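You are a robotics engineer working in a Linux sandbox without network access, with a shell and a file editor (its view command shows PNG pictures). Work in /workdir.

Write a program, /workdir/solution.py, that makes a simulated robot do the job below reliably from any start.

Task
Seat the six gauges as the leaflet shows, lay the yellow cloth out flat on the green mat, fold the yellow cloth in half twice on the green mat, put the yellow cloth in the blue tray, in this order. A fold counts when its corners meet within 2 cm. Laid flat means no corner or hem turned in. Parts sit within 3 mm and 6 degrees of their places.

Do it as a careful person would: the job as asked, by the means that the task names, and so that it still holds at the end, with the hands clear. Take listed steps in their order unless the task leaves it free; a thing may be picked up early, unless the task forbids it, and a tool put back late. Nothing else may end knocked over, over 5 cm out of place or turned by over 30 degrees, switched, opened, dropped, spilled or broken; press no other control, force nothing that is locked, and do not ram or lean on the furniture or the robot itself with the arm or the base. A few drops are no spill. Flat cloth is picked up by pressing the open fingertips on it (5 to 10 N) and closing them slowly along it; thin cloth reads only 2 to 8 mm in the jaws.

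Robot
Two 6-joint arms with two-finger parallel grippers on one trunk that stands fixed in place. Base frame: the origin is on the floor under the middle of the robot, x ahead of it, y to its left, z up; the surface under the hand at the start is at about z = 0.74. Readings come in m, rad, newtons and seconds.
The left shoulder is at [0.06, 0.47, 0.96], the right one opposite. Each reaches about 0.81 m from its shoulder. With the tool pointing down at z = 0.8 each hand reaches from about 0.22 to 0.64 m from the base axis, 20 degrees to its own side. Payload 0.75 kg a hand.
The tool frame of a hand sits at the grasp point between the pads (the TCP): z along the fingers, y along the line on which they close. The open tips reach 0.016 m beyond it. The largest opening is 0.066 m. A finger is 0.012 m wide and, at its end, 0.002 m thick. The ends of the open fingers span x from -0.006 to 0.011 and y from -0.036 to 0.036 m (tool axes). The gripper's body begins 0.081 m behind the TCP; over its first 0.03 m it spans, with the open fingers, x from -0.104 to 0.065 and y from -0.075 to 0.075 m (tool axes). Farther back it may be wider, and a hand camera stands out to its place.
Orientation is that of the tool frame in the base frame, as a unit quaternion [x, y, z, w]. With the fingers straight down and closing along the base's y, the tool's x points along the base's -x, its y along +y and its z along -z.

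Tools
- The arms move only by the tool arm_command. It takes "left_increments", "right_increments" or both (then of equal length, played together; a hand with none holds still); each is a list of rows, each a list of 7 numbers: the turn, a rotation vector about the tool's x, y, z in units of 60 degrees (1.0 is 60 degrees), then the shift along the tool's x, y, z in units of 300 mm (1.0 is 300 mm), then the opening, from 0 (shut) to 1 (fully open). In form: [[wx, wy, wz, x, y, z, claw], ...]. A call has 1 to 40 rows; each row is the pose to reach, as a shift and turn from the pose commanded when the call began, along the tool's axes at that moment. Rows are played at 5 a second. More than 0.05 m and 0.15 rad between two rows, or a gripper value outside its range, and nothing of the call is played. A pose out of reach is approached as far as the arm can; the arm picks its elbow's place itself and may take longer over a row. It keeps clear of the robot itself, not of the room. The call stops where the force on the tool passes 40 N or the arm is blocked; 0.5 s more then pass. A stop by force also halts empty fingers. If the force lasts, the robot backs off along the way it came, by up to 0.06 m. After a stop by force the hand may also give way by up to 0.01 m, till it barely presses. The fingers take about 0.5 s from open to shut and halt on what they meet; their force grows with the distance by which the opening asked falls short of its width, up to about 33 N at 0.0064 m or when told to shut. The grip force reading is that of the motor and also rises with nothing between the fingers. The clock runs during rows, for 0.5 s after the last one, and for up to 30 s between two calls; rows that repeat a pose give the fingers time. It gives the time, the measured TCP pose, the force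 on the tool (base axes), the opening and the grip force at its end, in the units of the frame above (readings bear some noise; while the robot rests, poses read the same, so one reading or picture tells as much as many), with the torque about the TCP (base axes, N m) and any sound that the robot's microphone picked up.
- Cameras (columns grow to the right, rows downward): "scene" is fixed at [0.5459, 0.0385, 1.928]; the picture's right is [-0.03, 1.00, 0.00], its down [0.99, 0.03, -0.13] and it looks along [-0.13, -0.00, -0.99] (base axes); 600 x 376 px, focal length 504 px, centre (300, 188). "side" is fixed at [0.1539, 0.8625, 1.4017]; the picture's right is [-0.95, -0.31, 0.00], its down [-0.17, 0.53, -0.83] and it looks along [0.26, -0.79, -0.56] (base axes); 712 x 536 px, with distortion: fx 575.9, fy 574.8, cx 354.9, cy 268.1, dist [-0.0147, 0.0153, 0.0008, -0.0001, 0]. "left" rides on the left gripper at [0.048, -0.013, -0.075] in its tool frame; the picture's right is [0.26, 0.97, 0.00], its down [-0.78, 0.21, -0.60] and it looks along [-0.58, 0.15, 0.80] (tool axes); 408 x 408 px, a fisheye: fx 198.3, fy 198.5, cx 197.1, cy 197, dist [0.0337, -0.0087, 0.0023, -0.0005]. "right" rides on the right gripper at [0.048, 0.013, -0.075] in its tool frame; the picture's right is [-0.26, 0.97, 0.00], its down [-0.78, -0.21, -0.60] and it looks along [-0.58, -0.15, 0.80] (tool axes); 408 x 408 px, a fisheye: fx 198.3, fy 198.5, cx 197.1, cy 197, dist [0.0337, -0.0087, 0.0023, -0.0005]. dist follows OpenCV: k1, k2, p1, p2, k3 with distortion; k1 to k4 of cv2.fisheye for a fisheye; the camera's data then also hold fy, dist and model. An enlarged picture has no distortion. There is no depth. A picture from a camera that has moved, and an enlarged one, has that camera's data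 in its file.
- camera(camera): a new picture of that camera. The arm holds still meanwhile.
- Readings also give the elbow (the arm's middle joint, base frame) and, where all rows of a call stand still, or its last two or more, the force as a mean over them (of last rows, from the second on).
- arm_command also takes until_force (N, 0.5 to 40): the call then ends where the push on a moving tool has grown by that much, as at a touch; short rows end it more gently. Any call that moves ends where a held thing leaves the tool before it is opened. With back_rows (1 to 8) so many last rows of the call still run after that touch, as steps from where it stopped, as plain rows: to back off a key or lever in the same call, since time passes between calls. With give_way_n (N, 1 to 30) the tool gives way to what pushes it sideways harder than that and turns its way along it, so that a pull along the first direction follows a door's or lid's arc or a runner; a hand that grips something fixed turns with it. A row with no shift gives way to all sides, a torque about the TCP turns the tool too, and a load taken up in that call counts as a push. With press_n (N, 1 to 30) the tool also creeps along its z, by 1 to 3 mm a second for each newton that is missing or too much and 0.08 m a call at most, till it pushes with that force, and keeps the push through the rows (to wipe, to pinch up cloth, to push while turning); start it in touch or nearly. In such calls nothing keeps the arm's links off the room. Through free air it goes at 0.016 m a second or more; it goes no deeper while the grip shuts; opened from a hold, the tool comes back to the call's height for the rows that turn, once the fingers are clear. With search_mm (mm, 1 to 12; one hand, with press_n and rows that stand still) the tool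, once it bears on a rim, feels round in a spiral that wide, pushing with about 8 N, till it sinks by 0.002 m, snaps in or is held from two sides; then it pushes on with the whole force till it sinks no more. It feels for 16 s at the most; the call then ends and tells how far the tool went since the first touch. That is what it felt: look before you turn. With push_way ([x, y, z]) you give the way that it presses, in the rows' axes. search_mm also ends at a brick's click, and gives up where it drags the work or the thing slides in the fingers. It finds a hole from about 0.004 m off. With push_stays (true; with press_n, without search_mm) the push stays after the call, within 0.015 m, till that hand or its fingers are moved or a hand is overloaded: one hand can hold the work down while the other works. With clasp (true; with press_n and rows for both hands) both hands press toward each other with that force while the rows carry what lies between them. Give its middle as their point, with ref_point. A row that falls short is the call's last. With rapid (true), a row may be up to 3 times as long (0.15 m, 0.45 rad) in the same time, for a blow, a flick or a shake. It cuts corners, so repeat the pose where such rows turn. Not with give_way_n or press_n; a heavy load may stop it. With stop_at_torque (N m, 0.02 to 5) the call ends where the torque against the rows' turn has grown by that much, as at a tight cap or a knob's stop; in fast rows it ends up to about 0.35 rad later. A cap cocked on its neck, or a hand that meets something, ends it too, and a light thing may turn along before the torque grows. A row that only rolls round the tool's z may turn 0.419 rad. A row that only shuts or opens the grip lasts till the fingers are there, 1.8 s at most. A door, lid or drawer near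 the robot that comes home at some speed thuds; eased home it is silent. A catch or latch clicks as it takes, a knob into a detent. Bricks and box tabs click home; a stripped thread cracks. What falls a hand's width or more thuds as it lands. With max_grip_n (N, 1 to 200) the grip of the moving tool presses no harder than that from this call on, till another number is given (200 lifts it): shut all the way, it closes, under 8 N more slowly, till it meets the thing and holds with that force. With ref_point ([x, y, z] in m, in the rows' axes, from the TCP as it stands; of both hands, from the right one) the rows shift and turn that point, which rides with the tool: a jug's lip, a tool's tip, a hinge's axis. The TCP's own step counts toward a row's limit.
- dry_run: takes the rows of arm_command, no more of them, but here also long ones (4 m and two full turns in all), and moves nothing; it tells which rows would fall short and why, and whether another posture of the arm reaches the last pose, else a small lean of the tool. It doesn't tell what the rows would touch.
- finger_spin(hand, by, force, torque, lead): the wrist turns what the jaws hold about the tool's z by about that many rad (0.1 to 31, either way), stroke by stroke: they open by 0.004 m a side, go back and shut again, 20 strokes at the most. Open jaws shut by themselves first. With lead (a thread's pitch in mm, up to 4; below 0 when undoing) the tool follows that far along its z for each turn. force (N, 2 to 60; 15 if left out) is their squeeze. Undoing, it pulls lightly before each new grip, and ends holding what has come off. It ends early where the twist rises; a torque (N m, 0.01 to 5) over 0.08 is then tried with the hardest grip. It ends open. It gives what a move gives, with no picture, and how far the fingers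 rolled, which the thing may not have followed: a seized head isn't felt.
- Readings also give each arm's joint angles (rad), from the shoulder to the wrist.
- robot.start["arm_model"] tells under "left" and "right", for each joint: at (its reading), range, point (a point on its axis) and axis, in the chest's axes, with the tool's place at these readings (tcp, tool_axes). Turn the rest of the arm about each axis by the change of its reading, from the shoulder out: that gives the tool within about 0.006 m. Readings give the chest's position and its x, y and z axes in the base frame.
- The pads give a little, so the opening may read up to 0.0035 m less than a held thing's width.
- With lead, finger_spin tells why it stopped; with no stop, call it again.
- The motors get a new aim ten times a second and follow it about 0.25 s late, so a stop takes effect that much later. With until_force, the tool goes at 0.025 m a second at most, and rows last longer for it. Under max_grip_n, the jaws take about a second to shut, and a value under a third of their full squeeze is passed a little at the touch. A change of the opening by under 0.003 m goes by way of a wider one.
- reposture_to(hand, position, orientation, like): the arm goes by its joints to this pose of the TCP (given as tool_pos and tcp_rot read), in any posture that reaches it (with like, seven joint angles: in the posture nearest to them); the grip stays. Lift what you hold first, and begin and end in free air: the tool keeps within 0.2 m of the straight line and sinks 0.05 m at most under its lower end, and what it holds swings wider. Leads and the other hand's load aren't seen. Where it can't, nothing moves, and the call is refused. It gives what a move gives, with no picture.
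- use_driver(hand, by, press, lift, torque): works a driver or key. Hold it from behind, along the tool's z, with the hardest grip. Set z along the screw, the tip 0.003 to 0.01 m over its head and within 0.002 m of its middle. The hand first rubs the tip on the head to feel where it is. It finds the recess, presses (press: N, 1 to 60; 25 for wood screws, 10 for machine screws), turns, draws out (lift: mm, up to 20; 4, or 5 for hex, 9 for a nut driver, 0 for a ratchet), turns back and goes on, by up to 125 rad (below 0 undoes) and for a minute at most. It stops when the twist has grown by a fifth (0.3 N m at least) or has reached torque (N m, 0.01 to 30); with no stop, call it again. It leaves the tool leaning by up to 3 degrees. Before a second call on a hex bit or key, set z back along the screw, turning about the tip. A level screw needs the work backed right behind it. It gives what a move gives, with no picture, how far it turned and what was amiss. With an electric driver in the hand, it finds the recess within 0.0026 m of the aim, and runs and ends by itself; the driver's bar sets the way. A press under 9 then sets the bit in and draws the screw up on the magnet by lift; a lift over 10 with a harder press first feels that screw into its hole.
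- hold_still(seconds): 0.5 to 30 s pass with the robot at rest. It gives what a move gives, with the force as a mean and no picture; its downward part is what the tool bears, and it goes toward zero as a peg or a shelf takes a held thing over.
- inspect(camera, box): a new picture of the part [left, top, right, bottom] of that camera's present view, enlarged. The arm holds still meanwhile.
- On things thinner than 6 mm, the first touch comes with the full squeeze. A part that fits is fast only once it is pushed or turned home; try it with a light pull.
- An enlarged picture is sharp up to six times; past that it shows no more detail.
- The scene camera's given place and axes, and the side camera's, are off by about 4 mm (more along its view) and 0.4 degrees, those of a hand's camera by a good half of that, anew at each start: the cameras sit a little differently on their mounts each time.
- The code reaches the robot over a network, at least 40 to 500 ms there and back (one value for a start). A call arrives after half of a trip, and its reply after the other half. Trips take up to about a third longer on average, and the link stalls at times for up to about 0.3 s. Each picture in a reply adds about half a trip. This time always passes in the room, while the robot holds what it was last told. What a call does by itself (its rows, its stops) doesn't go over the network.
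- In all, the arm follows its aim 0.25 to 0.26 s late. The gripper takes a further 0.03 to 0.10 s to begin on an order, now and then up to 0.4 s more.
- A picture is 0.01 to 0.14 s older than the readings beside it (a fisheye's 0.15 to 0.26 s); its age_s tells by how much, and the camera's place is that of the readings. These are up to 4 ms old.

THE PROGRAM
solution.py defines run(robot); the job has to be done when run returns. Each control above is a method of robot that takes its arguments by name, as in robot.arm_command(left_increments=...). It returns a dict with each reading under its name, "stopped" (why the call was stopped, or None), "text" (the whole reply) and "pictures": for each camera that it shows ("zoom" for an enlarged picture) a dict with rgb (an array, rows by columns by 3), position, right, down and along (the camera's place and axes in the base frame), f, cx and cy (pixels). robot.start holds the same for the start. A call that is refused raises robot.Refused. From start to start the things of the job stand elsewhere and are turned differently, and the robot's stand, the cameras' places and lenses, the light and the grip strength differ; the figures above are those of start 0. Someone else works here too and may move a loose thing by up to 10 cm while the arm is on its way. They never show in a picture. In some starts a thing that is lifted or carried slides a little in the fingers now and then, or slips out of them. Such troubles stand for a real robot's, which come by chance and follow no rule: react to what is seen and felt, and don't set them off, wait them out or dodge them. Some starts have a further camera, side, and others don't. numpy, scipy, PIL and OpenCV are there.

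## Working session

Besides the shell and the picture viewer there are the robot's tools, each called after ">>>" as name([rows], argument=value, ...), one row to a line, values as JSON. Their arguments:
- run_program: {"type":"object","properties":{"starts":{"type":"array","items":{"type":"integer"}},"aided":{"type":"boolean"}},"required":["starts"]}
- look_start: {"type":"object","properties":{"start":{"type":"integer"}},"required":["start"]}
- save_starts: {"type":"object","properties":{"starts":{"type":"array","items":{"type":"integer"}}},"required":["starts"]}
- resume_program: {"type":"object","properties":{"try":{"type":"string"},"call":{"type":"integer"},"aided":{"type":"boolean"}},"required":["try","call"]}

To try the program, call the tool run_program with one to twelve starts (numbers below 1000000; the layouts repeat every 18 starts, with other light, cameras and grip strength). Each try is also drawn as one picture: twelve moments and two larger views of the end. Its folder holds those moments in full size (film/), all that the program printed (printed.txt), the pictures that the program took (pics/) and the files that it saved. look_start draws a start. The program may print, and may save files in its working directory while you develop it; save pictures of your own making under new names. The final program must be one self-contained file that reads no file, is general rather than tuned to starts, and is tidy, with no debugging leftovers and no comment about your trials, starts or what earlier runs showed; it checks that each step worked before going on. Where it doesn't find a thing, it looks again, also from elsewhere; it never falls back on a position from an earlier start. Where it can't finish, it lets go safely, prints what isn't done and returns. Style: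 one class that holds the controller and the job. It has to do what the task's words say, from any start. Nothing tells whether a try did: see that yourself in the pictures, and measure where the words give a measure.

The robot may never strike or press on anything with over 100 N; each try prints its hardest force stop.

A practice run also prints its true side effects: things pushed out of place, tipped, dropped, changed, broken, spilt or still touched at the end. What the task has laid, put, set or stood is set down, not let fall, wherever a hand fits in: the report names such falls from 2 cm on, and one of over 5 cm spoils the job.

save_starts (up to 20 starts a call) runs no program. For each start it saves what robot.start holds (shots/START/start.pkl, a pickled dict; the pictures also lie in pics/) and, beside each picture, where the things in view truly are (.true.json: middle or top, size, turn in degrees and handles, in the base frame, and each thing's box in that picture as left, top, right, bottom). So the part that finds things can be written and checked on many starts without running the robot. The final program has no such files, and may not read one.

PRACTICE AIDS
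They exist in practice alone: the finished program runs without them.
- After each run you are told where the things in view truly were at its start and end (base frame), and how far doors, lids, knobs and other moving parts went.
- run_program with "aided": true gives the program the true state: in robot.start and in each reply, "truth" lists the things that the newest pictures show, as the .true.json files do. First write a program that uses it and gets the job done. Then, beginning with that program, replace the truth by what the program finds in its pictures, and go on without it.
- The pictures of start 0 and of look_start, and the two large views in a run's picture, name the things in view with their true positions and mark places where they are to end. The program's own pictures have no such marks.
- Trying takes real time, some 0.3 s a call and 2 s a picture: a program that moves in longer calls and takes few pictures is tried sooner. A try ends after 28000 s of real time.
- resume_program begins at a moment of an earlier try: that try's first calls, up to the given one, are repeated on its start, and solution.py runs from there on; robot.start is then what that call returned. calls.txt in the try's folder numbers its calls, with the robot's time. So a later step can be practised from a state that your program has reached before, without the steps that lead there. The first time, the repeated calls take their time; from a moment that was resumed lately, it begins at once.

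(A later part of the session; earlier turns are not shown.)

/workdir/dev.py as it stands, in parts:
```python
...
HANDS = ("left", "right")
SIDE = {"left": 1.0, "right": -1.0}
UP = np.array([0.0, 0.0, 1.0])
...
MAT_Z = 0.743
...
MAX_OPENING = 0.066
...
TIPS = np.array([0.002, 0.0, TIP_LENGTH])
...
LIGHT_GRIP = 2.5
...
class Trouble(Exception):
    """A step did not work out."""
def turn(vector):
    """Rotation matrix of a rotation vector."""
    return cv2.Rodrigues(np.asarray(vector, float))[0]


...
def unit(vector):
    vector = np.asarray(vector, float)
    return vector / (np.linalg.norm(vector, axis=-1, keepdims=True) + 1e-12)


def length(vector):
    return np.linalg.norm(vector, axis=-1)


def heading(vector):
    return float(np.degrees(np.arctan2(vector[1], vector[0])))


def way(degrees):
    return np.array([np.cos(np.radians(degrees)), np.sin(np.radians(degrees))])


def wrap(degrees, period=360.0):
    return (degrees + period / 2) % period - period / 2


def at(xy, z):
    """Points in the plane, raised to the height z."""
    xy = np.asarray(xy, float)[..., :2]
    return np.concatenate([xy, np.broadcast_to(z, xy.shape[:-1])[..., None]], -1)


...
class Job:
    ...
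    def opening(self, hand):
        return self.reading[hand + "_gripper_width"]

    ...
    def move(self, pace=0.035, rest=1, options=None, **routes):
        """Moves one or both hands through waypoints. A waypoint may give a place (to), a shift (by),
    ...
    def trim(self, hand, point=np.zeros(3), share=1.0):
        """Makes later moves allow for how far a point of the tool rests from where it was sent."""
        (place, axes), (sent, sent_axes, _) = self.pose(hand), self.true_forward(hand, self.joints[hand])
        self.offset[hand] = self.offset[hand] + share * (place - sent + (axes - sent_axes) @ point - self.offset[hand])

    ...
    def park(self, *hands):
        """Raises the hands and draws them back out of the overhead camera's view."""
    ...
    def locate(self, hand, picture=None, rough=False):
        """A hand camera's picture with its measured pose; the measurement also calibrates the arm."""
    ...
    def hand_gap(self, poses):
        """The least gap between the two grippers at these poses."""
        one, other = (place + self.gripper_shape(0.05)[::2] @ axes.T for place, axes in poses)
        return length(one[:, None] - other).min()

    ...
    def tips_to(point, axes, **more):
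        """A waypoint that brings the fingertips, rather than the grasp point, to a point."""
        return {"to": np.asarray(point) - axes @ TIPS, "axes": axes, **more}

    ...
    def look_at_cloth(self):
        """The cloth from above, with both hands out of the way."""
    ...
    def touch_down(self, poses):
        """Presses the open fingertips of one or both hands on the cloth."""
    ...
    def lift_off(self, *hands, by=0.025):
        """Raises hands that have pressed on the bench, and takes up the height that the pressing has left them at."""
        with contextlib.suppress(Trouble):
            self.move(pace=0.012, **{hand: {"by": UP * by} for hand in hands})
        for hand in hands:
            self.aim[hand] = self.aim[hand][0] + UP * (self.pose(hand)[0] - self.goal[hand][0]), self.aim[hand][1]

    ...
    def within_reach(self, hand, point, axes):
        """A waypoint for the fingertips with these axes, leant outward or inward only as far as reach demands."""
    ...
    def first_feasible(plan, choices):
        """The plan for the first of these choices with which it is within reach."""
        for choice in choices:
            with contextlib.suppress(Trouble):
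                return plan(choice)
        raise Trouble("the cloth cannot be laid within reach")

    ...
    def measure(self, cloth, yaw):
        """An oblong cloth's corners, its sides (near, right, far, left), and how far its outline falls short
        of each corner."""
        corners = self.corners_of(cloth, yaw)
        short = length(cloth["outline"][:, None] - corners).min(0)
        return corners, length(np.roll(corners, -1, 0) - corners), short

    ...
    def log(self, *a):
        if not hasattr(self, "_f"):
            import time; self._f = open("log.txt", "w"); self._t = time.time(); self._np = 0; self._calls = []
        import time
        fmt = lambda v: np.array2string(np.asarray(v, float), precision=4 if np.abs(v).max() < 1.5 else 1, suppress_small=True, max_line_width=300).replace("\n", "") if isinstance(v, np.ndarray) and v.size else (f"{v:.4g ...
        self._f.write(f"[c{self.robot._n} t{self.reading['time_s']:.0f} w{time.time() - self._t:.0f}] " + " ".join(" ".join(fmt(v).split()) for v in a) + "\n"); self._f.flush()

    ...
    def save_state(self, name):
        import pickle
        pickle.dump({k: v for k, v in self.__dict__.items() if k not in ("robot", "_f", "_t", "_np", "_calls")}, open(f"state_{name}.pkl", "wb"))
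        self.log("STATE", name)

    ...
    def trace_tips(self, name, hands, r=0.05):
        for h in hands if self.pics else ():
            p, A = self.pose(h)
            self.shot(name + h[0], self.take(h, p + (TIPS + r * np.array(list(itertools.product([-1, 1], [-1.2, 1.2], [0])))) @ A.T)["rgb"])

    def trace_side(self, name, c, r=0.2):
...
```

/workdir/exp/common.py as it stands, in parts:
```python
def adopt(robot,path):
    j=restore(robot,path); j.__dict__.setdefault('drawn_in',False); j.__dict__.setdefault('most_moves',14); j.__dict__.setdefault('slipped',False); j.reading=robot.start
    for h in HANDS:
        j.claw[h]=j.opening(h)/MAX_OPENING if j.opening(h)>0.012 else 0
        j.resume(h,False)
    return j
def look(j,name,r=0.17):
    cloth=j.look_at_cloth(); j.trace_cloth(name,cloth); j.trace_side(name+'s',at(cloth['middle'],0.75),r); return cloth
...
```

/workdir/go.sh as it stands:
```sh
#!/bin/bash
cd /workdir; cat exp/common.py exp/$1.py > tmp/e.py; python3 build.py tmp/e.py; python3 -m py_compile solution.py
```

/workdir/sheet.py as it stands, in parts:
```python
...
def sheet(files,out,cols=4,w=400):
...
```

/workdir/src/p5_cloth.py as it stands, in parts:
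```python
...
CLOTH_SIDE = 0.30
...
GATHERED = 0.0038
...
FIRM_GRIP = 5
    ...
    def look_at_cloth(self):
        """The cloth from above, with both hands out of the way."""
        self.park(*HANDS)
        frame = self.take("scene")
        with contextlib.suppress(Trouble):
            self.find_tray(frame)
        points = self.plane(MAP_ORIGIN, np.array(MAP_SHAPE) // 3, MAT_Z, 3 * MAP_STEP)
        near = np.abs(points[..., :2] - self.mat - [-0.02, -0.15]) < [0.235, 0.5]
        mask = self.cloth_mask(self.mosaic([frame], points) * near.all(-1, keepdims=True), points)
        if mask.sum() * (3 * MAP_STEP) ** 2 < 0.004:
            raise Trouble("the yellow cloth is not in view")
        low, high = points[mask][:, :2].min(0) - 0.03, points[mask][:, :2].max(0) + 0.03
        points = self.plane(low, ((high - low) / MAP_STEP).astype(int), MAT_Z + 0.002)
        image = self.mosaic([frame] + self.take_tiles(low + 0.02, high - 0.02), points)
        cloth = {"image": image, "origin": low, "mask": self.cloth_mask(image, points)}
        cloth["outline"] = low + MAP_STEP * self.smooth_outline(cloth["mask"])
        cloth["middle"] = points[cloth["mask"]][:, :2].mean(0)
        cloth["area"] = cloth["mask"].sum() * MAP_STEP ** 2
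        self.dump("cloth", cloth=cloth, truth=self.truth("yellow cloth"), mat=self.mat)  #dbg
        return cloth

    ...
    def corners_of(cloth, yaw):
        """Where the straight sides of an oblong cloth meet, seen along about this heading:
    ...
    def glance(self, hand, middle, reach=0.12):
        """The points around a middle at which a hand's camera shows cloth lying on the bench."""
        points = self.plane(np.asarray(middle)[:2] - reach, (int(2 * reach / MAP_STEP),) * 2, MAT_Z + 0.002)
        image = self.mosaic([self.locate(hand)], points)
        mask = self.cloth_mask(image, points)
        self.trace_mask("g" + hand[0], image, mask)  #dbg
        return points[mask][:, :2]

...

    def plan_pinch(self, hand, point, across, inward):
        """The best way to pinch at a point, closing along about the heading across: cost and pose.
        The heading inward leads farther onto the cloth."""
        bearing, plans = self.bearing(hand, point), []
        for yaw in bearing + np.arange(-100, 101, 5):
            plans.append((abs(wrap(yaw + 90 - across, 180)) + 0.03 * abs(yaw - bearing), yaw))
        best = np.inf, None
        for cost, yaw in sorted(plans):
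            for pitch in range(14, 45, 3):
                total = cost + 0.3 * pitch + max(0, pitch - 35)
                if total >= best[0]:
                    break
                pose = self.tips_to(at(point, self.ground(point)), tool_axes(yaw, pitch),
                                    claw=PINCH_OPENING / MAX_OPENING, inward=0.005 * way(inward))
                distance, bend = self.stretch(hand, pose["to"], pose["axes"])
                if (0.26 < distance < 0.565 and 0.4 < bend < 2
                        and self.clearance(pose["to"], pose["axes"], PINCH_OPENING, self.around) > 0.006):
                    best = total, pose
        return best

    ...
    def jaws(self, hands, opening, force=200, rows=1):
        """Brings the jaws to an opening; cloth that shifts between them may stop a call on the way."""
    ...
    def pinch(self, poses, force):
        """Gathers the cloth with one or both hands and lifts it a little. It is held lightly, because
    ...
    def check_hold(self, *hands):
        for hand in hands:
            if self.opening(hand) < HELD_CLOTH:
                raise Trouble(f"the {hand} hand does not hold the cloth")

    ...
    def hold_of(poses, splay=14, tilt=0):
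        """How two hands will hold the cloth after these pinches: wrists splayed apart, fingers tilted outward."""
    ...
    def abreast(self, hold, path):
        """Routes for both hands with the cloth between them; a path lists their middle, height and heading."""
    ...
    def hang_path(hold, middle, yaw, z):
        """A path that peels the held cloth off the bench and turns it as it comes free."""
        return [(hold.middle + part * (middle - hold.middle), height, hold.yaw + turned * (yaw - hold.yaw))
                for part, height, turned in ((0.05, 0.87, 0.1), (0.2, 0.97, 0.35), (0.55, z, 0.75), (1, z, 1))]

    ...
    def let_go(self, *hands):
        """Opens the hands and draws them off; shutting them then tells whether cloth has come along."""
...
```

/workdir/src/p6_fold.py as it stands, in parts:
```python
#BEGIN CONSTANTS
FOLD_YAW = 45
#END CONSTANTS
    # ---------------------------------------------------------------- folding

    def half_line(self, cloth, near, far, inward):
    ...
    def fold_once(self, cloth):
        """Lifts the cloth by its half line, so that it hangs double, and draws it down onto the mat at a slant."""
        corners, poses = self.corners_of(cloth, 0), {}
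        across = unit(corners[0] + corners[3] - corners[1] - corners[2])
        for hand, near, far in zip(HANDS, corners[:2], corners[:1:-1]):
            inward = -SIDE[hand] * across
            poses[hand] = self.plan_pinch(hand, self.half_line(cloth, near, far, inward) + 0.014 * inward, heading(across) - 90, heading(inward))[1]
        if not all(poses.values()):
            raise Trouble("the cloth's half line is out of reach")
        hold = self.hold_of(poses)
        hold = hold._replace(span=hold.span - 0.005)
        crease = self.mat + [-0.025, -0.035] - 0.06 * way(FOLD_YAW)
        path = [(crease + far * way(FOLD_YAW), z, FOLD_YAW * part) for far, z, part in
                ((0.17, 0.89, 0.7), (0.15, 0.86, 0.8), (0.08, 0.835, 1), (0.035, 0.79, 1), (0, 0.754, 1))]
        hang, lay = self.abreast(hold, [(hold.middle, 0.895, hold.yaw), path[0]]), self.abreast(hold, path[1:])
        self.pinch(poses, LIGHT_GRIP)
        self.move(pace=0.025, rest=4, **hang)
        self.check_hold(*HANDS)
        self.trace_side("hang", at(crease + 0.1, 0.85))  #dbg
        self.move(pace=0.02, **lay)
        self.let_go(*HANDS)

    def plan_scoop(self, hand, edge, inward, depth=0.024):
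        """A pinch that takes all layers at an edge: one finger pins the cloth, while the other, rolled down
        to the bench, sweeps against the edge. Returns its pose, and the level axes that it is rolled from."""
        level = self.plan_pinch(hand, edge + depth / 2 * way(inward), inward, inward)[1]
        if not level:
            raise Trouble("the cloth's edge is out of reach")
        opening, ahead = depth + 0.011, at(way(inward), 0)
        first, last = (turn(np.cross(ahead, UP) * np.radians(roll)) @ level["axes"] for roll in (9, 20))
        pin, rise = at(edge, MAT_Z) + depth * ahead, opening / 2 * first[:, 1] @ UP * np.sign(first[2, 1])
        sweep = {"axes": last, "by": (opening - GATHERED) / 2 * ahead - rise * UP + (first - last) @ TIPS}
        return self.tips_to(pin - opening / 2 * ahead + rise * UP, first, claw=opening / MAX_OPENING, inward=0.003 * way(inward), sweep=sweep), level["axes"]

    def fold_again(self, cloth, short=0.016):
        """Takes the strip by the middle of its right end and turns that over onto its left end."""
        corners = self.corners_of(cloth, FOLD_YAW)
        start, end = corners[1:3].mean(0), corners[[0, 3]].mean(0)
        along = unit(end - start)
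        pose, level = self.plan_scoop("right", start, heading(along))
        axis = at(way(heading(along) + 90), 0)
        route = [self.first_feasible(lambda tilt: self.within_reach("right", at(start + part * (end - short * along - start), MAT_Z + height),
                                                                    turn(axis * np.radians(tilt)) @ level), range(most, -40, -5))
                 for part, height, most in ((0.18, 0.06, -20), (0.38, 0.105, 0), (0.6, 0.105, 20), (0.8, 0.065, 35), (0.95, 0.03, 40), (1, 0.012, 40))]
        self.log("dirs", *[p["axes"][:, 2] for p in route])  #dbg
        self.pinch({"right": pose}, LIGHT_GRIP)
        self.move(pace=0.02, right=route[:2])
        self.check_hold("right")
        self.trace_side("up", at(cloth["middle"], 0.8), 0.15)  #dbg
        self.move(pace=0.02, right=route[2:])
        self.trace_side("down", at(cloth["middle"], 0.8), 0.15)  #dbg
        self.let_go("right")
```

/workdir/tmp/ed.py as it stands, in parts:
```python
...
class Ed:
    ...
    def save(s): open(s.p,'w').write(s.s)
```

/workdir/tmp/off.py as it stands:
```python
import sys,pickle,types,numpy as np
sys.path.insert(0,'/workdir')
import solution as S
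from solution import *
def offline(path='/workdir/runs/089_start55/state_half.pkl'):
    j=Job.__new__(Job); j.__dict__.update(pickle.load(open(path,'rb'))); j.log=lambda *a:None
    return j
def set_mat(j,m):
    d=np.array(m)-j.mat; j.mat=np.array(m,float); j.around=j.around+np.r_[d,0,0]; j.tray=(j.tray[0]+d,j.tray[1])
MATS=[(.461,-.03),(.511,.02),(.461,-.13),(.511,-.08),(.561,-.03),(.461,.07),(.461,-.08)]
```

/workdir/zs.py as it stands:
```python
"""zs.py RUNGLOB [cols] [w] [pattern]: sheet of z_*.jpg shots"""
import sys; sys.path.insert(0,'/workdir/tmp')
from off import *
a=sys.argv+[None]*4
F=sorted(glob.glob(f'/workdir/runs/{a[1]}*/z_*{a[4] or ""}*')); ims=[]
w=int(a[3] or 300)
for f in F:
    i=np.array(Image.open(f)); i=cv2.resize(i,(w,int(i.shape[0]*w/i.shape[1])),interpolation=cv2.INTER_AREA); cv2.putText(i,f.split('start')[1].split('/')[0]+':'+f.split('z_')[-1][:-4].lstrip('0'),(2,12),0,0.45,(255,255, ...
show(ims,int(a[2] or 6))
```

```bash
cd /workdir && python3 - <<'EOF'
import sys; sys.path.insert(0,'tmp'); from ed import Ed
e=Ed('p5_cloth.py')
e.sub('''            with contextlib.suppress(Trouble):
                self.move(rest=0, options={"max_grip_n": 200}, **{hand: {"claw": GATHERED / MAX_OPENING, "rows": 6, **pose.get("sweep", {})}
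                                                                  for hand, pose in poses.items()})
            self.jaws(poses, GATHERED)
''','''            self.jaws(poses, GATHERED, rows=6)
''')
e.sub('def plan_pinch(self, hand, point, across, inward):','def plan_pinch(self, hand, point, across, inward, least_pitch=14):')
e.sub('for pitch in range(14, 45, 3):','for pitch in range(least_pitch, 45, 3):')
e.save()
e=Ed('p6_fold.py')
e.rep('plan_scoop','''    def plan_straddle(self, hand, corner, inward, least_pitch=14):
        """A pinch that takes all layers at a corner: both fingers stand on the bench, one at each side of it."""
        pose = self.plan_pinch(hand, corner + 0.02 * way(inward), inward + 90, inward, least_pitch)[1]
        return pose and dict(pose, claw=1.0)
''')
e.rep('fold_again','''    def plan_fold_again(self, corners):
        """Pinches at both corners of the strip's left end, the hold, and routes to hang the strip and to lay its lower half."""
        yaw = heading(corners[3] - corners[0]) - 90
        poses = {"left": self.plan_straddle("left", corners[3], yaw - 45, 35),
                 "right": self.plan_pinch("right", corners[0] + 0.014 * way(yaw + 90), yaw, yaw, 35)[1]}
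        if not all(poses.values()) or self.hand_gap([(pose["to"], pose["axes"]) for pose in poses.values()]) < 0.02:
            raise Trouble("the strip's end is out of reach")
        hold = self.hold_of(poses, 33, 28)
        middle = np.array([max(self.mat[0] - 0.075, 0.45), np.clip(-0.07, self.mat[1] - 0.085, self.mat[1] + 0.085)])
        end = middle - CLOTH_SIDE / 4 * way(SQUARE_YAW)
        hang = self.abreast(hold, self.hang_path(hold, end - 0.045 * way(SQUARE_YAW), SQUARE_YAW, 1.045))
        lay = self.abreast(hold, [(end + far * way(SQUARE_YAW), z, SQUARE_YAW) for far, z in HALF_LAY])
        self.abreast(hold, [(end, MAT_Z + 0.012, SQUARE_YAW)])
        return poses, hold, hang, lay, end

    def lying_end(self, end, yaw):
        """The middle and heading of the strip's lying end, as the hands' cameras show it from above."""
        corners = []
        for hand in HANDS:
            points = self.glance(hand, end + 0.03 * way(yaw) + way(yaw + 90) * SIDE[hand] * CLOTH_SIDE / 4)
            corners.append(points[np.argmax(points @ way(yaw + 135 * SIDE[hand]))] if len(points) else end)
        found = np.mean(corners, 0), wrap(heading(corners[0] - corners[1]) - 90)
        self.log("END", (found[0] - end) @ np.array([way(yaw), way(yaw + 90)]).T, found[1] - yaw, length(corners[0] - corners[1]))  #dbg
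        return found if abs(length(corners[0] - corners[1]) - CLOTH_SIDE / 2) < 0.02 and abs(found[1] - yaw) < 25 else (end, yaw)

    def fold_again(self, cloth, short=0.014):
        """Hangs the strip from one end, lays its lower half on the mat and brings the held end down on the other."""
        poses, hold, hang, lay, end = self.plan_fold_again(self.corners_of(cloth, FOLD_YAW))
        self.pinch(poses, FIRM_GRIP)
        self.move(pace=0.03, rest=4, **hang)
        self.check_hold(*HANDS)
        self.trace_side("hang", at(end, 0.9))  #dbg
        self.move(pace=0.02, **lay)
        self.trace_side("top", at(end + 0.08 * way(SQUARE_YAW), 0.8))  #dbg
        yaw = SQUARE_YAW
        for path in [(0.04, 0.055)], [(0.008, 0.025), (0, 0.012)]:
            end, yaw = self.lying_end(end, yaw)
            self.move(pace=0.015, **self.abreast(hold, [(end + (short + far) * way(yaw), MAT_Z + height, yaw) for far, height in path]))
        self.trace_tips("end", HANDS)  #dbg
        self.let_go(*HANDS)
''')
e.sub('FOLD_YAW = 45\n','FOLD_YAW = 45\nSQUARE_YAW = 25\nHALF_LAY = ((-0.03, 1.02), (0.04, 0.985), (0.11, 0.935), (0.145, 0.885), (0.11, 0.85))\n')
e.sub('crease = self.mat + [-0.025, -0.035] - 0.06 * way(FOLD_YAW)','crease = np.array([max(self.mat[0] - 0.02, 0.485), np.clip(-0.02, self.mat[1] - 0.03, self.mat[1] + 0.03)]) - 0.065 * way(FOLD_YAW)')
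e.save()
EOF
./go.sh e41; cat > tmp/g2.py <<'EOF'
from off import *
j=offline()
for m in MATS:
    set_mat(j,m)
    c=np.array([max(j.mat[0] - 0.02, 0.485), np.clip(-0.02, j.mat[1] - 0.03, j.mat[1] + 0.03)])+0.01*way(45)
    out=[]
    for dy in (-6,0,6):
        y=45+dy; k=np.array([c+a*0.075*way(y)+b*0.15*way(y+90) for a,b in ((-1,1),(-1,-1),(1,-1),(1,1))])
        try:
            p=j.plan_fold_again(k)[0]; out.append([(round(heading(-q['axes'][:,0])),round(np.degrees(np.arccos(-q['axes'][2,2])))) for q in p.values()])
        except Trouble as t: out.append(str(t))
    print(m,k[0].round(3),out)
EOF
cd tmp; python3 g2.py
```

```text
(0.461, -0.03) [0.328 0.023] [[(-86, 35), (37, 35)], [(-92, 35), (36, 35)], [(-84, 35), (31, 35)]]
(0.511, 0.02) [0.334 0.033] [[(-94, 35), (41, 35)], [(-91, 35), (36, 35)], [(-83, 35), (36, 35)]]
(0.461, -0.13) [ 0.328 -0.057] [[(28, 35), (27, 35)], [(32, 35), (27, 35)], [(-85, 35), (27, 38)]]
(0.511, -0.08) [ 0.334 -0.007] [[(-98, 35), (35, 35)], [(-89, 35), (29, 35)], [(-86, 35), (29, 35)]]
(0.561, -0.03) [0.384 0.023] [[(-97, 35), (37, 35)], [(-88, 35), (37, 35)], [(-85, 35), (32, 35)]]
(0.461, 0.07) [0.328 0.083] [[(-95, 35), (39, 35)], [(-92, 35), (44, 35)], [(-84, 35), (44, 35)]]
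(0.461, -0.08) [ 0.328 -0.007] [[(47, 35), (35, 35)], [(-95, 35), (30, 35)], [(-86, 35), (30, 35)]]
```

>>> resume_program(try="089_start55", call=314, aided=true)

```text
start 55: the program ran to its end; ended at 628 s after 39 calls; force stops 0; side effects: none; picture: runs/095_start55/film.png
truly, at the start (base frame, m): green plug gauge middle [0.341, 0.231, 0.778], turned -74.0 degrees; orange plug gauge middle [0.33, 0.326, 0.778], turned -102.0 degrees; blue plug gauge middle [0.43, 0.564, 0.778], turned 67.0 degrees; black plug gauge middle [0.47, 0.445, 0.778], turned -1.0 degrees; small ring gauge middle [0.372, 0.417, 0.748], turned -155.0 degrees; large ring gauge middle [0.526, 0.507, 0.75], turned 5.0 degrees; yellow cloth middle [0.414, -0.378, 0.759], its own corners [[0.354, -0.329, 0.765], [0.393, -0.428, 0.742], [0.354, -0.422, 0.741], [0.449, -0.274, 0.741]], 19% lying open; green mat top [0.511, 0.02, 0.743], turned 90.0 degrees; cloth tray top [0.636, -0.315, 0.744], turned -90.0 degrees; gauge stand middle [0.586, 0.355, 0.762], turned -90.0 degrees; blue tray middle [0.636, -0.315, 0.755], turned -90.0 degrees
truly, at the end (base frame, m): green plug gauge middle [0.614, 0.43, 0.792], turned 6.0 degrees; orange plug gauge middle [0.615, 0.382, 0.792], turned -141.0 degrees; blue plug gauge middle [0.616, 0.331, 0.792], turned 80.0 degrees; black plug gauge middle [0.617, 0.279, 0.792], turned -47.0 degrees; small ring gauge middle [0.56, 0.4, 0.778], turned -152.0 degrees; large ring gauge middle [0.561, 0.308, 0.78], turned -27.0 degrees; yellow cloth middle [0.436, -0.045, 0.751], its own corners [[0.367, 0.015, 0.744], [0.343, -0.067, 0.744], [0.372, -0.001, 0.751], [0.369, -0.001, 0.752]], 30% lying open; green mat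 top [0.511, 0.02, 0.743], turned 90.0 degrees; cloth tray top [0.636, -0.315, 0.744], turned -90.0 degrees
```

```bash
cd /workdir && grep -E "PINCH| K |reach|stopped|TRUE|CLOTH|\[\[|END" runs/095_start55/log.txt | cut -c1-260; python3 zs.py 095 5 240
```

```text
[c3 t574 w1] CLOTH a area 0.4893 rect [155.1 299.8] -44 mid [-0.0032 0.0064]
[c3 t574 w1] TRUE 0.5 0.762 gaps [ 12. 294. 293. 292. 291. 2.] z [19. 13. 1. 2.]
[c13 t588 w25] mv 8 l:[0.456,0.173,0.761] e[4.8,-3.4,-1.4] F[-4,1,0] w4.6 g0.0 r:[0.356,0.089,0.764] e[3.4,4.4,2.0] F[1,-1,0] w4.0 g0.5 {'max_grip_n': 200} stopped in row 8 (right hand): the held thing left the tool; the commanded pose is now the measured one
[c16 t593 w34] PINCH l2.6mm/5N r2.0mm/5N
[c24 t604 w63] END [0.0457 0.0324] -29.52 0.1725
[c27 t607 w71] END [0.0122 0.0293] -5.136 0.1424
[c37 t627 w110] CLOTH b area 0.2899 rect [169.7 182.1] 21 mid [-0.0793 -0.062 ]
[c37 t627 w110] TRUE 0.3 0.779 gaps [85. 18. 18. 72. 71. 3.] z [1. 1. 8. 9.]
[c39 t627 w111] K quarter 0.3 [-141, -10, 1] [-165, -92, 1] [-136, -26, 8] [-139, -26, 9]
[c39 t627 w111] [[ 0.3453 0.0269] [ 0.3552 -0.1451] [ 0.5326 -0.0862] [ 0.4781 0.0653]] [0.1723 0.187 0.161 0.1382] [0.01 0.0348 0.0073 0.0032]Traceback (most recent call last):
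  File "/workdir/zs.py", line 5, in <module>
    F=sorted(glob.glob(f'/workdir/runs/{a[1]}*/z_*{a[4] or ""}*')); ims=[]
             ^^^^
NameError: name 'glob' is not defined. Did you forget to import 'glob'?
```

```bash
cd /workdir; ls -la zs.py; cat zs.py; ls runs/095_start55 | head -40
```

```text
-rw-r--r-- 1 agent agent 519 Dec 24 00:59 zs.py
"""zs.py RUNGLOB [cols] [w] [pattern]: sheet of z_*.jpg shots"""
import sys; sys.path.insert(0,'/workdir/tmp')
from off import *
a=sys.argv+[None]*4
F=sorted(glob.glob(f'/workdir/runs/{a[1]}*/z_*{a[4] or ""}*')); ims=[]
w=int(a[3] or 300)
for f in F:
    i=np.array(Image.open(f)); i=cv2.resize(i,(w,int(i.shape[0]*w/i.shape[1])),interpolation=cv2.INTER_AREA); cv2.putText(i,f.split('start')[1].split('/')[0]+':'+f.split('z_')[-1][:-4].lstrip('0'),(2,12),0,0.45,(255,255,255),1); ims.append(i)
show(ims,int(a[2] or 6))
calls.pkl
calls.txt
d_0003_cloth.pkl
d_0037_cloth.pkl
film
film.png
log.txt
pics
printed.txt
solution.py
state_a.pkl
state_b.pkl
state_quarter.pkl
z_0003_a.jpg
z_0005_as.jpg
z_0011_prel.jpg
z_0012_prer.jpg
z_0017_pinl.jpg
z_0018_pinr.jpg
z_0020_hang.jpg
z_0022_top.jpg
z_0023_gl.jpg
z_0024_gr.jpg
z_0026_gl.jpg
z_0027_gr.jpg
z_0029_endl.jpg
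z_0030_endr.jpg
z_0037_b.jpg
z_0038_bs.jpg
```

```bash
cd /workdir && grep -l "from off import" *.py tmp/*.py | tr '\n' ' '; echo; cat cl.py pick.py; ls tmp/__pycache__ 2>/dev/null
```

```text
zs.py tmp/feas.py tmp/feas2.py tmp/g1.py tmp/g10.py tmp/g2.py tmp/g6.py tmp/g7.py tmp/g8.py tmp/g9.py tmp/plans.py tmp/reach.py tmp/t1.py tmp/t2.py tmp/t3.py tmp/t5.py 
"""cl.py RUN [cols] [w]: sheet of the cloth views of a run, one row a start"""
import sys,glob,pickle,numpy as np,cv2
from PIL import Image
w=int(sys.argv[2]) if len(sys.argv)>2 else 150
rows=[]
for d in sorted(glob.glob(f'/workdir/runs/{sys.argv[1]}*')):
    r=[]
    for f in sorted(glob.glob(d+'/d_*_cloth.pkl')):
        D=pickle.load(open(f,'rb')); c=D['cloth']; im=c['image'].copy()
        if D['truth']:
            for k in D['truth']['own_corners']: cv2.circle(im,tuple(((np.array(k[:2])-c['origin'])[::-1]*1000).astype(int).tolist()),9,(255,0,255),2)
        T=np.full((440,440,3),60,np.uint8); im=im[:440,:440]; T[:im.shape[0],:im.shape[1]]=im
        T=cv2.resize(T,(w,w),interpolation=cv2.INTER_AREA); cv2.putText(T,d.split('start')[1]+':'+f.split('_')[-2].lstrip('0'),(2,w-4),0,0.4,(255,255,255),1); r.append(T)
    if r: rows.append(r)
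n=int(sys.argv[3]) if len(sys.argv)>3 else max(map(len,rows))
rows=[r[i:i+n] for r in rows for i in range(0,len(r),n)]
Image.fromarray(np.vstack([np.hstack(r+[np.zeros((w,w,3),np.uint8)]*(n-len(r))) for r in rows])).save('/workdir/tmp/sheet.png')
"""pick.py RUN w cols start:call ... : chosen cloth views"""
import sys,glob,pickle,numpy as np,cv2
from PIL import Image
w=int(sys.argv[2]); n=int(sys.argv[3]); r=[]
for a in sys.argv[4:]:
    s,c=a.split(':')
    D=pickle.load(open(glob.glob(f'/workdir/runs/{sys.argv[1]}_start{s}/d_{int(c):04d}_cloth.pkl')[0],'rb')); c=D['cloth']; im=c['image'].copy()
    if D['truth']:
        for k in D['truth']['own_corners']:
            p=tuple(((np.array(k[:2])-c['origin'])[::-1]*1000).astype(int).tolist()); cv2.circle(im,p,2,(255,0,255),-1); cv2.putText(im,str(round((k[2]-0.743)*1e3)),(p[0]-8,p[1]+(-12 if p[1]<150 else 22)),0,0.4,(255,255,255),1)
    T=np.full((380,380,3),60,np.uint8); im=im[:380,:380]; T[:im.shape[0],:im.shape[1]]=im
    T=cv2.resize(T,(w,w),interpolation=cv2.INTER_AREA); cv2.putText(T,a+(' %.2f'%D['truth']['lies_open'] if D['truth'] else ''),(w//3,w-4),0,0.45,(255,255,255),1); r.append(T)
rows=[r[i:i+n] for i in range(0,len(r),n)]
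Image.fromarray(np.vstack([np.hstack(r+[np.zeros((w,w,3),np.uint8)]*(n-len(r))) for r in rows])).save('/workdir/tmp/sheet.png')
```

```bash
cd /workdir && cat >> tmp/off.py <<'EOF'
import glob,cv2
from PIL import Image
def show(ims,cols=6,path='/workdir/tmp/sheet.png'):
    w=max(i.shape[1] for i in ims); rows=[]
    for k in range(0,len(ims),cols):
        r=ims[k:k+cols]; R=np.zeros((max(i.shape[0] for i in r),w*cols,3),np.uint8)
        for n,i in enumerate(r): R[:i.shape[0],n*w:n*w+i.shape[1]]=i[...,:3]
        rows.append(R)
    Image.fromarray(np.vstack(rows)).save(path)
EOF
python3 zs.py 095 5 240 && echo ok
```

```text
ok
```

View /workdir/tmp/sheet.png

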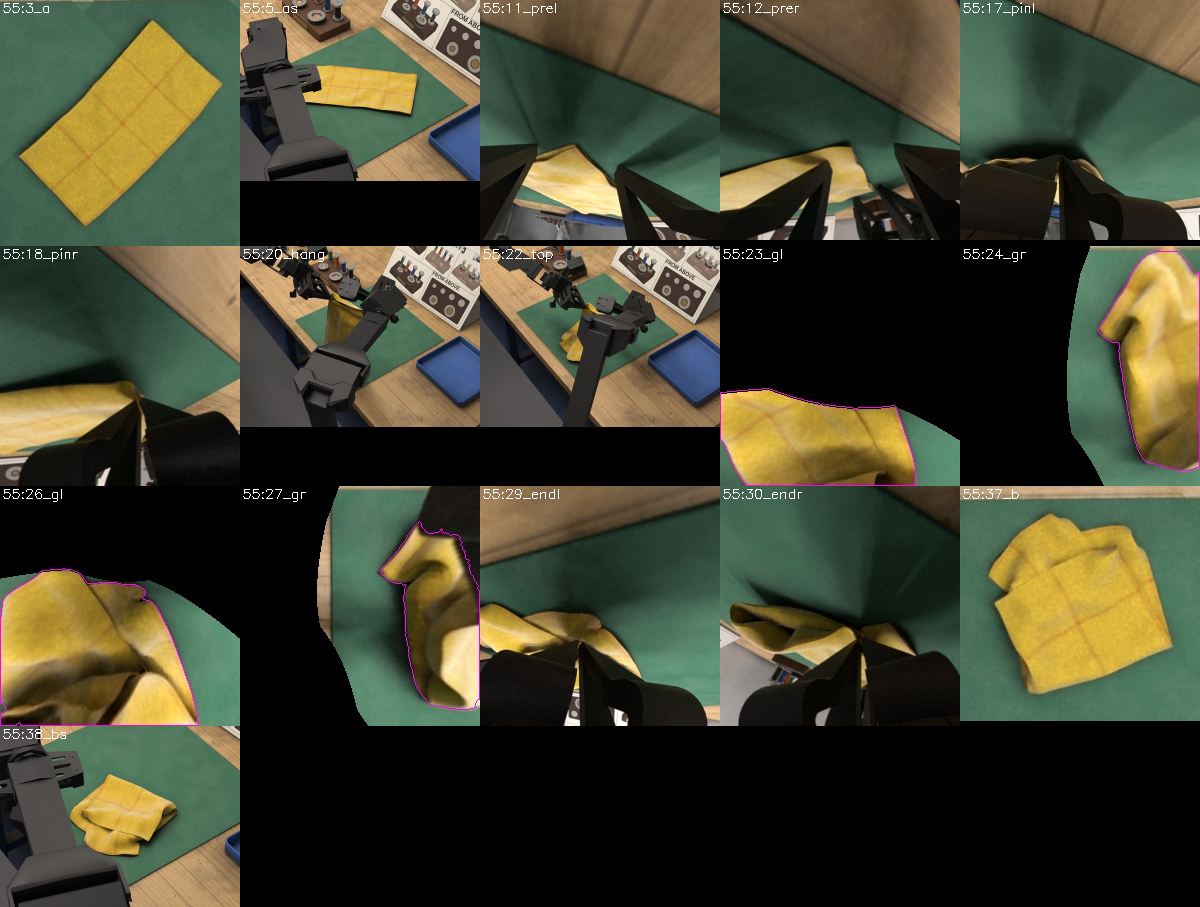

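```bash
cd /workdir && cat >> exp/common.py <<'EOF'
def rolled_grip(j,hand,point,across,shift=0.018,opening=0.044,roll=7,roll2=20,gathered=0.005,force=LIGHT_GRIP):
    pose=j.plan_pinch(hand,point,across,across)[1]
    ax=at(way(across+90),0); tip=pose['to']+pose['axes']@TIPS; A0=pose['axes']
    A=turn(-ax*np.radians(roll))@A0; rise=opening/2*np.sin(np.radians(roll))
    pose.update(j.tips_to(tip+UP*rise,A),claw=opening/MAX_OPENING)
    A2=turn(-ax*np.radians(roll2))@A0
    j.touch_down({hand:pose}); j.trace_tips('pre',[hand])
    with contextlib.suppress(Trouble): j.move(rest=2,options={'max_grip_n':200},**{hand:{'claw':gathered/MAX_OPENING,'rows':6,'axes':A2,'by':at(shift*way(across),0)+(A-A2)@TIPS-UP*rise}})
    j.jaws([hand],gathered); j.jaws([hand],0,force); j.lift_off(hand)
    j.log('PINCH',f"{j.opening(hand)*1e3:.1f}mm/{j.reading[hand+'_finger_force']:.0f}N"); j.trace_tips('pin',[hand])
    return A0
def turn_over(j,start,end,level,short,mid):
    along=unit(end-start); axis=at(way(heading(along)+90),0)
    route=[j.first_feasible(lambda tilt: j.within_reach("right", at(start + part * (end - short * along - start), MAT_Z + height), turn(axis * np.radians(tilt)) @ level), range(most, -40, -5))
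           for part, height, most in ((0.2, 0.06, -20), (0.4, 0.10, 0), (0.62, 0.10, 20), (0.8, 0.065, 35), (0.95, 0.03, 40), (1, 0.012, 40))]
    j.move(pace=0.02,right=route[:2]); corners(j,'up'); j.trace_side('up',at(mid,0.8),0.15)
    j.move(pace=0.02,right=route[2:]); corners(j,'down'); j.trace_side('down',at(mid,0.8),0.15)
    j.let_go('right')
EOF
cat > exp/e43.py <<'EOF'
def run(robot):
    j=adopt(robot,'/workdir/runs/089_start55/state_half.pkl'); j.pics=True
    c=j.look_at_cloth(); k=j.corners_of(c,45); u=unit(k[2]-k[3]); v=unit(k[0]-k[3])
    start=k[1]+0.09*-v; end=k[0]+0.09*-v
    level=rolled_grip(j,'right',start-0.014*u,heading(-u))
    turn_over(j,start,end,level,0.02,c['middle'])
    c=look(j,'b',0.12); corners(j,'quarter'); j.log(*j.measure(c,45)); j.save_state('quarter')
EOF
./go.sh e43
```

```text
(no output)
```

>>> resume_program(try="089_start55", call=314, aided=true)

```text
start 55: the program ran to its end; ended at 609 s after 29 calls; force stops 0; side effects: none; picture: runs/096_start55/film.png
truly, at the start (base frame, m): green plug gauge middle [0.341, 0.231, 0.778], turned -74.0 degrees; orange plug gauge middle [0.33, 0.326, 0.778], turned -102.0 degrees; blue plug gauge middle [0.43, 0.564, 0.778], turned 67.0 degrees; black plug gauge middle [0.47, 0.445, 0.778], turned -1.0 degrees; small ring gauge middle [0.372, 0.417, 0.748], turned -155.0 degrees; large ring gauge middle [0.526, 0.507, 0.75], turned 5.0 degrees; yellow cloth middle [0.414, -0.378, 0.759], its own corners [[0.354, -0.329, 0.765], [0.393, -0.428, 0.742], [0.354, -0.422, 0.741], [0.449, -0.274, 0.741]], 19% lying open; green mat top [0.511, 0.02, 0.743], turned 90.0 degrees; cloth tray top [0.636, -0.315, 0.744], turned -90.0 degrees; gauge stand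 middle [0.586, 0.355, 0.762], turned -90.0 degrees; blue tray middle [0.636, -0.315, 0.755], turned -90.0 degrees
truly, at the end (base frame, m): green plug gauge middle [0.614, 0.43, 0.792], turned 6.0 degrees; orange plug gauge middle [0.615, 0.382, 0.792], turned -141.0 degrees; blue plug gauge middle [0.616, 0.331, 0.792], turned 80.0 degrees; black plug gauge middle [0.617, 0.279, 0.792], turned -47.0 degrees; small ring gauge middle [0.56, 0.4, 0.778], turned -152.0 degrees; large ring gauge middle [0.561, 0.308, 0.78], turned -27.0 degrees; yellow cloth middle [0.479, 0.068, 0.749], its own corners [[0.453, 0.165, 0.748], [0.609, 0.039, 0.744], [0.448, 0.177, 0.744], [0.441, 0.187, 0.745]], 36% lying open; green mat top [0.511, 0.02, 0.743], turned 90.0 degrees; cloth tray top [0.636, -0.315, 0.744], turned -90.0 degrees
```

```bash
cd /workdir && grep -E "PINCH| K |reach|stopped|TRUE|CLOTH|\[\[|END" runs/096_start55/log.txt | cut -c1-260; python3 zs.py 096 6 200
```

```text
[c9 t586 w11] mv 8 r:[0.603,-0.046,0.763] e[9.5,-3.8,2.2] F[1,0,1] w10.2 g0.1 {'max_grip_n': 200} stopped in row 8 (right hand): the held thing left the tool; the commanded pose is now the measured one
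[c12 t590 w17] PINCH 2.0mm/2N
[c15 t593 w23] K up 0.44 [58, 24, 93] [121, -62, 14] [-60, 152, 1] [-58, 153, 2]
[c19 t597 w34] K down 0.34 [-49, 134, 17] [101, 14, 1] [-60, 152, 1] [-62, 156, 3]
[c27 t608 w48] CLOTH b area 0.3418 rect [154.5 248.8] -38 mid [-0.0349 0.0481]
[c27 t608 w48] TRUE 0.36 0.776 gaps [201. 14. 25. 212. 224. 12.] z [5. 1. 1. 2.]
[c29 t608 w49] K quarter 0.36 [-55, 140, 5] [101, 14, 1] [-60, 152, 1] [-67, 162, 2]
[c29 t608 w49] [[ 0.3426 0.0779] [ 0.4626 -0.0202] [ 0.6294 0.0262] [ 0.4377 0.1968]] [0.155 0.1731 0.2566 0.1522] [0.0026 0.001 0.0113 0.0059]
```

```bash
cd /workdir && python3 - <<'EOF'
import sys; sys.path.insert(0,'tmp')
from off import *
show([cv2.resize(np.array(Image.open(f'runs/095_start55/{n}.jpg')),(560,420)) for n in ('z_0020_hang','z_0022_top')],2)
EOF
```

```text
(no output)
```

View /workdir/tmp/sheet.png

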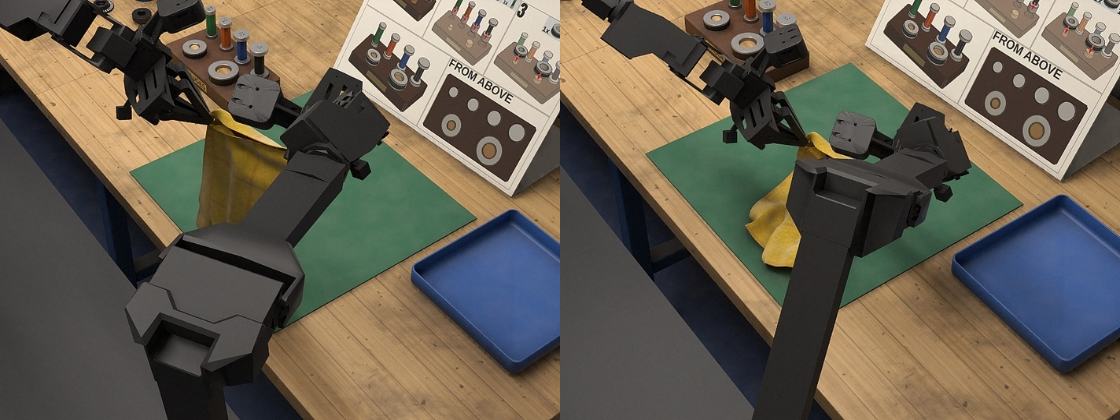

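```bash
cd /workdir && cat > exp/e44.py <<'EOF'
def run(robot):
    j=adopt(robot,'/workdir/runs/089_start55/state_half.pkl'); j.pics=True
    c=j.look_at_cloth(); k=j.corners_of(c,45); u=unit(k[2]-k[3]); v=unit(k[0]-k[3]); yaw=heading(u)
    off=0.062
    start=k[3]+off*v; end=k[2]+off*unit(k[1]-k[2])
    left=j.plan_straddle('left',k[3],yaw-45,41)
    level=j.plan_pinch('right',start,yaw,yaw,38)[1]['axes']
    ahead=at(u,0); A=turn(np.cross(ahead,UP)*np.radians(14))@level
    j.pinch({'left':left},LIGHT_GRIP)
    j.move(pace=0.015,left={'to':left['to']+at(0.008*way(yaw-45),0.05)})
    pose=j.tips_to(at(start+0.003*u,MAT_Z+0.0095),A,claw=0.05/MAX_OPENING)
    high=pose['to']+at(0.05*v-0.01*u,0.04)
    j.log('gaps',[round(j.hand_gap([j.goal['left'],(p,A)])*1e3) for p in (pose['to'],high,pose['to']+UP*0.03)])
    j.move(right=[dict(pose,to=at(high[:2]+0.05*v,0.9)),{'to':high}])
    j.locate('right'); j.trim('right')
    j.move(pace=0.012,rest=2,right=[{'to':pose['to']+UP*0.028},{'to':pose['to']}]); j.trim('right')
    j.trace_tips('pre',['right']); j.trace_side('pre',at(start,0.76),0.08)
    with contextlib.suppress(Trouble): j.move(rest=1,right={'claw':0.006/MAX_OPENING,'by':at(0.018*u,0.002),'rows':6})
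    j.jaws(['right'],0.006); j.jaws(['right'],0,LIGHT_GRIP); j.log('PINCH',j.opening('right')*1e3)
    j.trace_tips('pin',['right'])
    j.jaws(['left'],0.016); j.move(pace=0.015,left=[{'by':-0.03*j.goal['left'][1][:,2]},{'by':UP*0.05}]); j.park('left')
    corners(j,'held')
    turn_over(j,start+0.02*u,end,level,0.02,c['middle'])
    c=look(j,'b',0.12); corners(j,'quarter'); j.log(*j.measure(c,45)); j.save_state('quarter')
EOF
./go.sh e44
```

```text
(no output)
```

>>> resume_program(try="089_start55", call=314, aided=true)

```text
start 55: the program crashed; ended at 575 s after 3 calls; force stops 0; side effects: none; picture: runs/097_start55/film.png
truly, at the start (base frame, m): green plug gauge middle [0.341, 0.231, 0.778], turned -74.0 degrees; orange plug gauge middle [0.33, 0.326, 0.778], turned -102.0 degrees; blue plug gauge middle [0.43, 0.564, 0.778], turned 67.0 degrees; black plug gauge middle [0.47, 0.445, 0.778], turned -1.0 degrees; small ring gauge middle [0.372, 0.417, 0.748], turned -155.0 degrees; large ring gauge middle [0.526, 0.507, 0.75], turned 5.0 degrees; yellow cloth middle [0.414, -0.378, 0.759], its own corners [[0.354, -0.329, 0.765], [0.393, -0.428, 0.742], [0.354, -0.422, 0.741], [0.449, -0.274, 0.741]], 19% lying open; green mat top [0.511, 0.02, 0.743], turned 90.0 degrees; cloth tray top [0.636, -0.315, 0.744], turned -90.0 degrees; gauge stand middle [0.586, 0.355, 0.762], turned -90.0 degrees; blue tray middle [0.636, -0.315, 0.755], turned -90.0 degrees
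truly, at the end (base frame, m): green plug gauge middle [0.614, 0.43, 0.792], turned 6.0 degrees; orange plug gauge middle [0.615, 0.382, 0.792], turned -141.0 degrees; blue plug gauge middle [0.616, 0.331, 0.792], turned 80.0 degrees; black plug gauge middle [0.617, 0.279, 0.792], turned -47.0 degrees; small ring gauge middle [0.56, 0.4, 0.778], turned -152.0 degrees; large ring gauge middle [0.561, 0.308, 0.78], turned -27.0 degrees; yellow cloth middle [0.507, 0.027, 0.746], its own corners [[0.654, -0.032, 0.762], [0.645, -0.038, 0.756], [0.448, 0.177, 0.744], [0.45, 0.178, 0.745]], 50% lying open; green mat top [0.511, 0.02, 0.743], turned 90.0 degrees; cloth tray top [0.636, -0.315, 0.744], turned -90.0 degrees
Traceback (most recent call last):
  File "solution.py", line 1920, in run
    level=j.plan_pinch('right',start,yaw,yaw,38)[1]['axes']
          ~~~~~~~~~~~~~~~~~~~~~~~~~~~~~~~~~~~~~~~~~^^^^^^^^
TypeError: 'NoneType' object is not subscriptable
```

```bash
cd /workdir && grep -E "PINCH| K |reach|stopped|TRUE|CLOTH|\[\[|gaps" runs/097_start55/log.txt | cut -c1-260; python3 zs.py 097 5 240
```

```text
Traceback (most recent call last):
  File "/workdir/zs.py", line 9, in <module>
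    show(ims,int(a[2] or 6))
    ~~~~^^^^^^^^^^^^^^^^^^^^
  File "/workdir/tmp/off.py", line 14, in show
    w=max(i.shape[1] for i in ims); rows=[]
ValueError: max() iterable argument is empty
```

```bash
cd /workdir && grep -n "^WRIST_LENGTH\|^FULL_REACH\|^TIPS\|^TIP_LENGTH" solution.py; sed -n '/def stretch/,/def bearing/p' src/p1_arm.py; cat > tmp/k1.py <<'EOF'
from off import *
j=offline()
for m in MATS:
  set_mat(j,m)
  for Y in (45,55,65):
    hx=0.15*abs(np.sin(np.radians(Y)))+0.075*np.cos(np.radians(Y)); hy=0.15*np.cos(np.radians(Y))+0.075*np.sin(np.radians(Y))
    c=np.array([max(j.mat[0]-(0.18-hx),0.30+hx),j.mat[1]-(0.19-hy)])
    c[1]=max(c[1],-0.10)
    u=way(Y-90); v=way(Y+180); Q=c-0.15*u-0.075*v; start=Q+0.062*v; end=start+0.28*u
    l=j.plan_straddle('left',Q,Y-135,41); r=j.plan_pinch('right',start,Y-90,Y-90,38)[1]
    tl=None
    if r:
      for t in range(40,-30,-5):
        try: p=j.within_reach('right',at(end,MAT_Z+0.012),turn(at(way(Y),0)*np.radians(t))@r['axes']); tl=round(np.degrees(np.arcsin(-p['axes'][:,2]@at(u,0)))); break
        except Trouble: pass
    d=lambda q:q and (round(heading(-q['axes'][:,0])),round(np.degrees(np.arccos(-q['axes'][2,2]))))
    print(m,Y,c.round(3),round(length(start-[.06,-.47]),3),d(l),d(r),tl)
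EOF
cd tmp; python3 k1.py
```

```text
28:TIP_LENGTH = 0.016
30:TIPS = np.array([0.002, 0.0, TIP_LENGTH])
31:WRIST_LENGTH = 0.2
32:FULL_REACH = 0.582
    def stretch(self, hand, place, axes):
        """Distance from shoulder to wrist, and the wrist's bend (below 0 if upward), at a tool pose."""
        wrist = place - WRIST_LENGTH * axes[:, 2] - self.chain[hand]["point"][1]
        distance = length(wrist)
        slope = np.arcsin(wrist[2] / distance) - np.arccos(min(1.0, distance / 0.606))
        forearm = np.r_[np.cos(slope) * unit(wrist[:2]), np.sin(slope)]
        under = np.r_[np.sin(slope) * unit(wrist[:2]), -np.cos(slope)]
        return distance, np.copysign(np.arccos(np.clip(forearm @ axes[:, 2], -1, 1)), under @ axes[:, 2])

    def bearing(self, hand, place):
(0.461, -0.03) 45 [ 0.459 -0.061] 0.605 (-89, 41) (35, 38) 10
(0.461, -0.03) 55 [ 0.466 -0.073] 0.573 (-82, 41) (30, 38) 14
(0.461, -0.03) 65 [ 0.468 -0.089] 0.534 (-85, 41) (89, 38) 18
(0.511, 0.02) 45 [ 0.49  -0.011] 0.664 (-92, 41) (45, 38) 16
(0.511, 0.02) 55 [ 0.497 -0.023] 0.632 (-80, 41) (34, 38) 7
(0.511, 0.02) 65 [ 0.499 -0.039] 0.593 (-79, 41) (89, 38) 7
(0.461, -0.13) 45 [ 0.459 -0.1  ] 0.572 (-91, 41) (28, 38) 22
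(0.461, -0.13) 55 [ 0.466 -0.1  ] 0.55 (-83, 41) (28, 38) 17
(0.461, -0.13) 65 [ 0.468 -0.1  ] 0.524 (-86, 41) (88, 38) 22
(0.511, -0.08) 45 [ 0.49 -0.1 ] 0.589 (-89, 41) (26, 38) 20
(0.511, -0.08) 55 [ 0.497 -0.1  ] 0.567 (-81, 41) (25, 38) 16
(0.511, -0.08) 65 [ 0.499 -0.1  ] 0.541 (-83, 41) (85, 38) 15
(0.561, -0.03) 45 [ 0.54  -0.061] 0.649 (-88, 41) (34, 38) 9
(0.561, -0.03) 55 [ 0.547 -0.073] 0.618 (-80, 41) (78, 38) 8
(0.561, -0.03) 65 [ 0.549 -0.089] 0.58 (-79, 41) (82, 38) -3
(0.461, 0.07) 45 [0.459 0.039] 0.694 (-90, 41) (49, 41) 14
(0.461, 0.07) 55 [0.466 0.027] 0.661 (-84, 41) (49, 38) 12
(0.461, 0.07) 65 [0.468 0.011] 0.622 (-88, 41) (89, 38) 8
(0.461, -0.08) 45 [ 0.459 -0.1  ] 0.572 (-91, 41) (28, 38) 22
(0.461, -0.08) 55 [ 0.466 -0.1  ] 0.55 (-83, 41) (28, 38) 17
(0.461, -0.08) 65 [ 0.468 -0.1  ] 0.524 (-86, 41) (88, 38) 22
```

```bash
cd /workdir && python3 - <<'EOF'
import sys; sys.path.insert(0,'tmp'); from ed import Ed
e=Ed('p6_fold.py')
e.sub('crease = np.array([max(self.mat[0] - 0.02, 0.485), np.clip(-0.02, self.mat[1] - 0.03, self.mat[1] + 0.03)]) - 0.065 * way(FOLD_YAW)','crease = np.maximum(self.mat - [0.018, 0.036], [0.462, -0.1]) - 0.068 * way(FOLD_YAW)')
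e.sub('FOLD_YAW = 45\n','FOLD_YAW = 48\n')
e.save()
s=open('exp/e44.py').read()
body=s.split("\n",2)[2]
open('exp/common.py','a').write("def fold_two(j):\n"+body)
open('exp/e44.py','w').write('''def run(robot):
    j=adopt(robot,'/workdir/runs/078_start55/state_b1.pkl')
    j.fold_once(j.look_at_cloth()); j.park(*HANDS); corners(j,'half'); j.save_state('half'); j.pics=True
    fold_two(j)
''')
EOF
./go.sh e44
```

```text
(no output)
```

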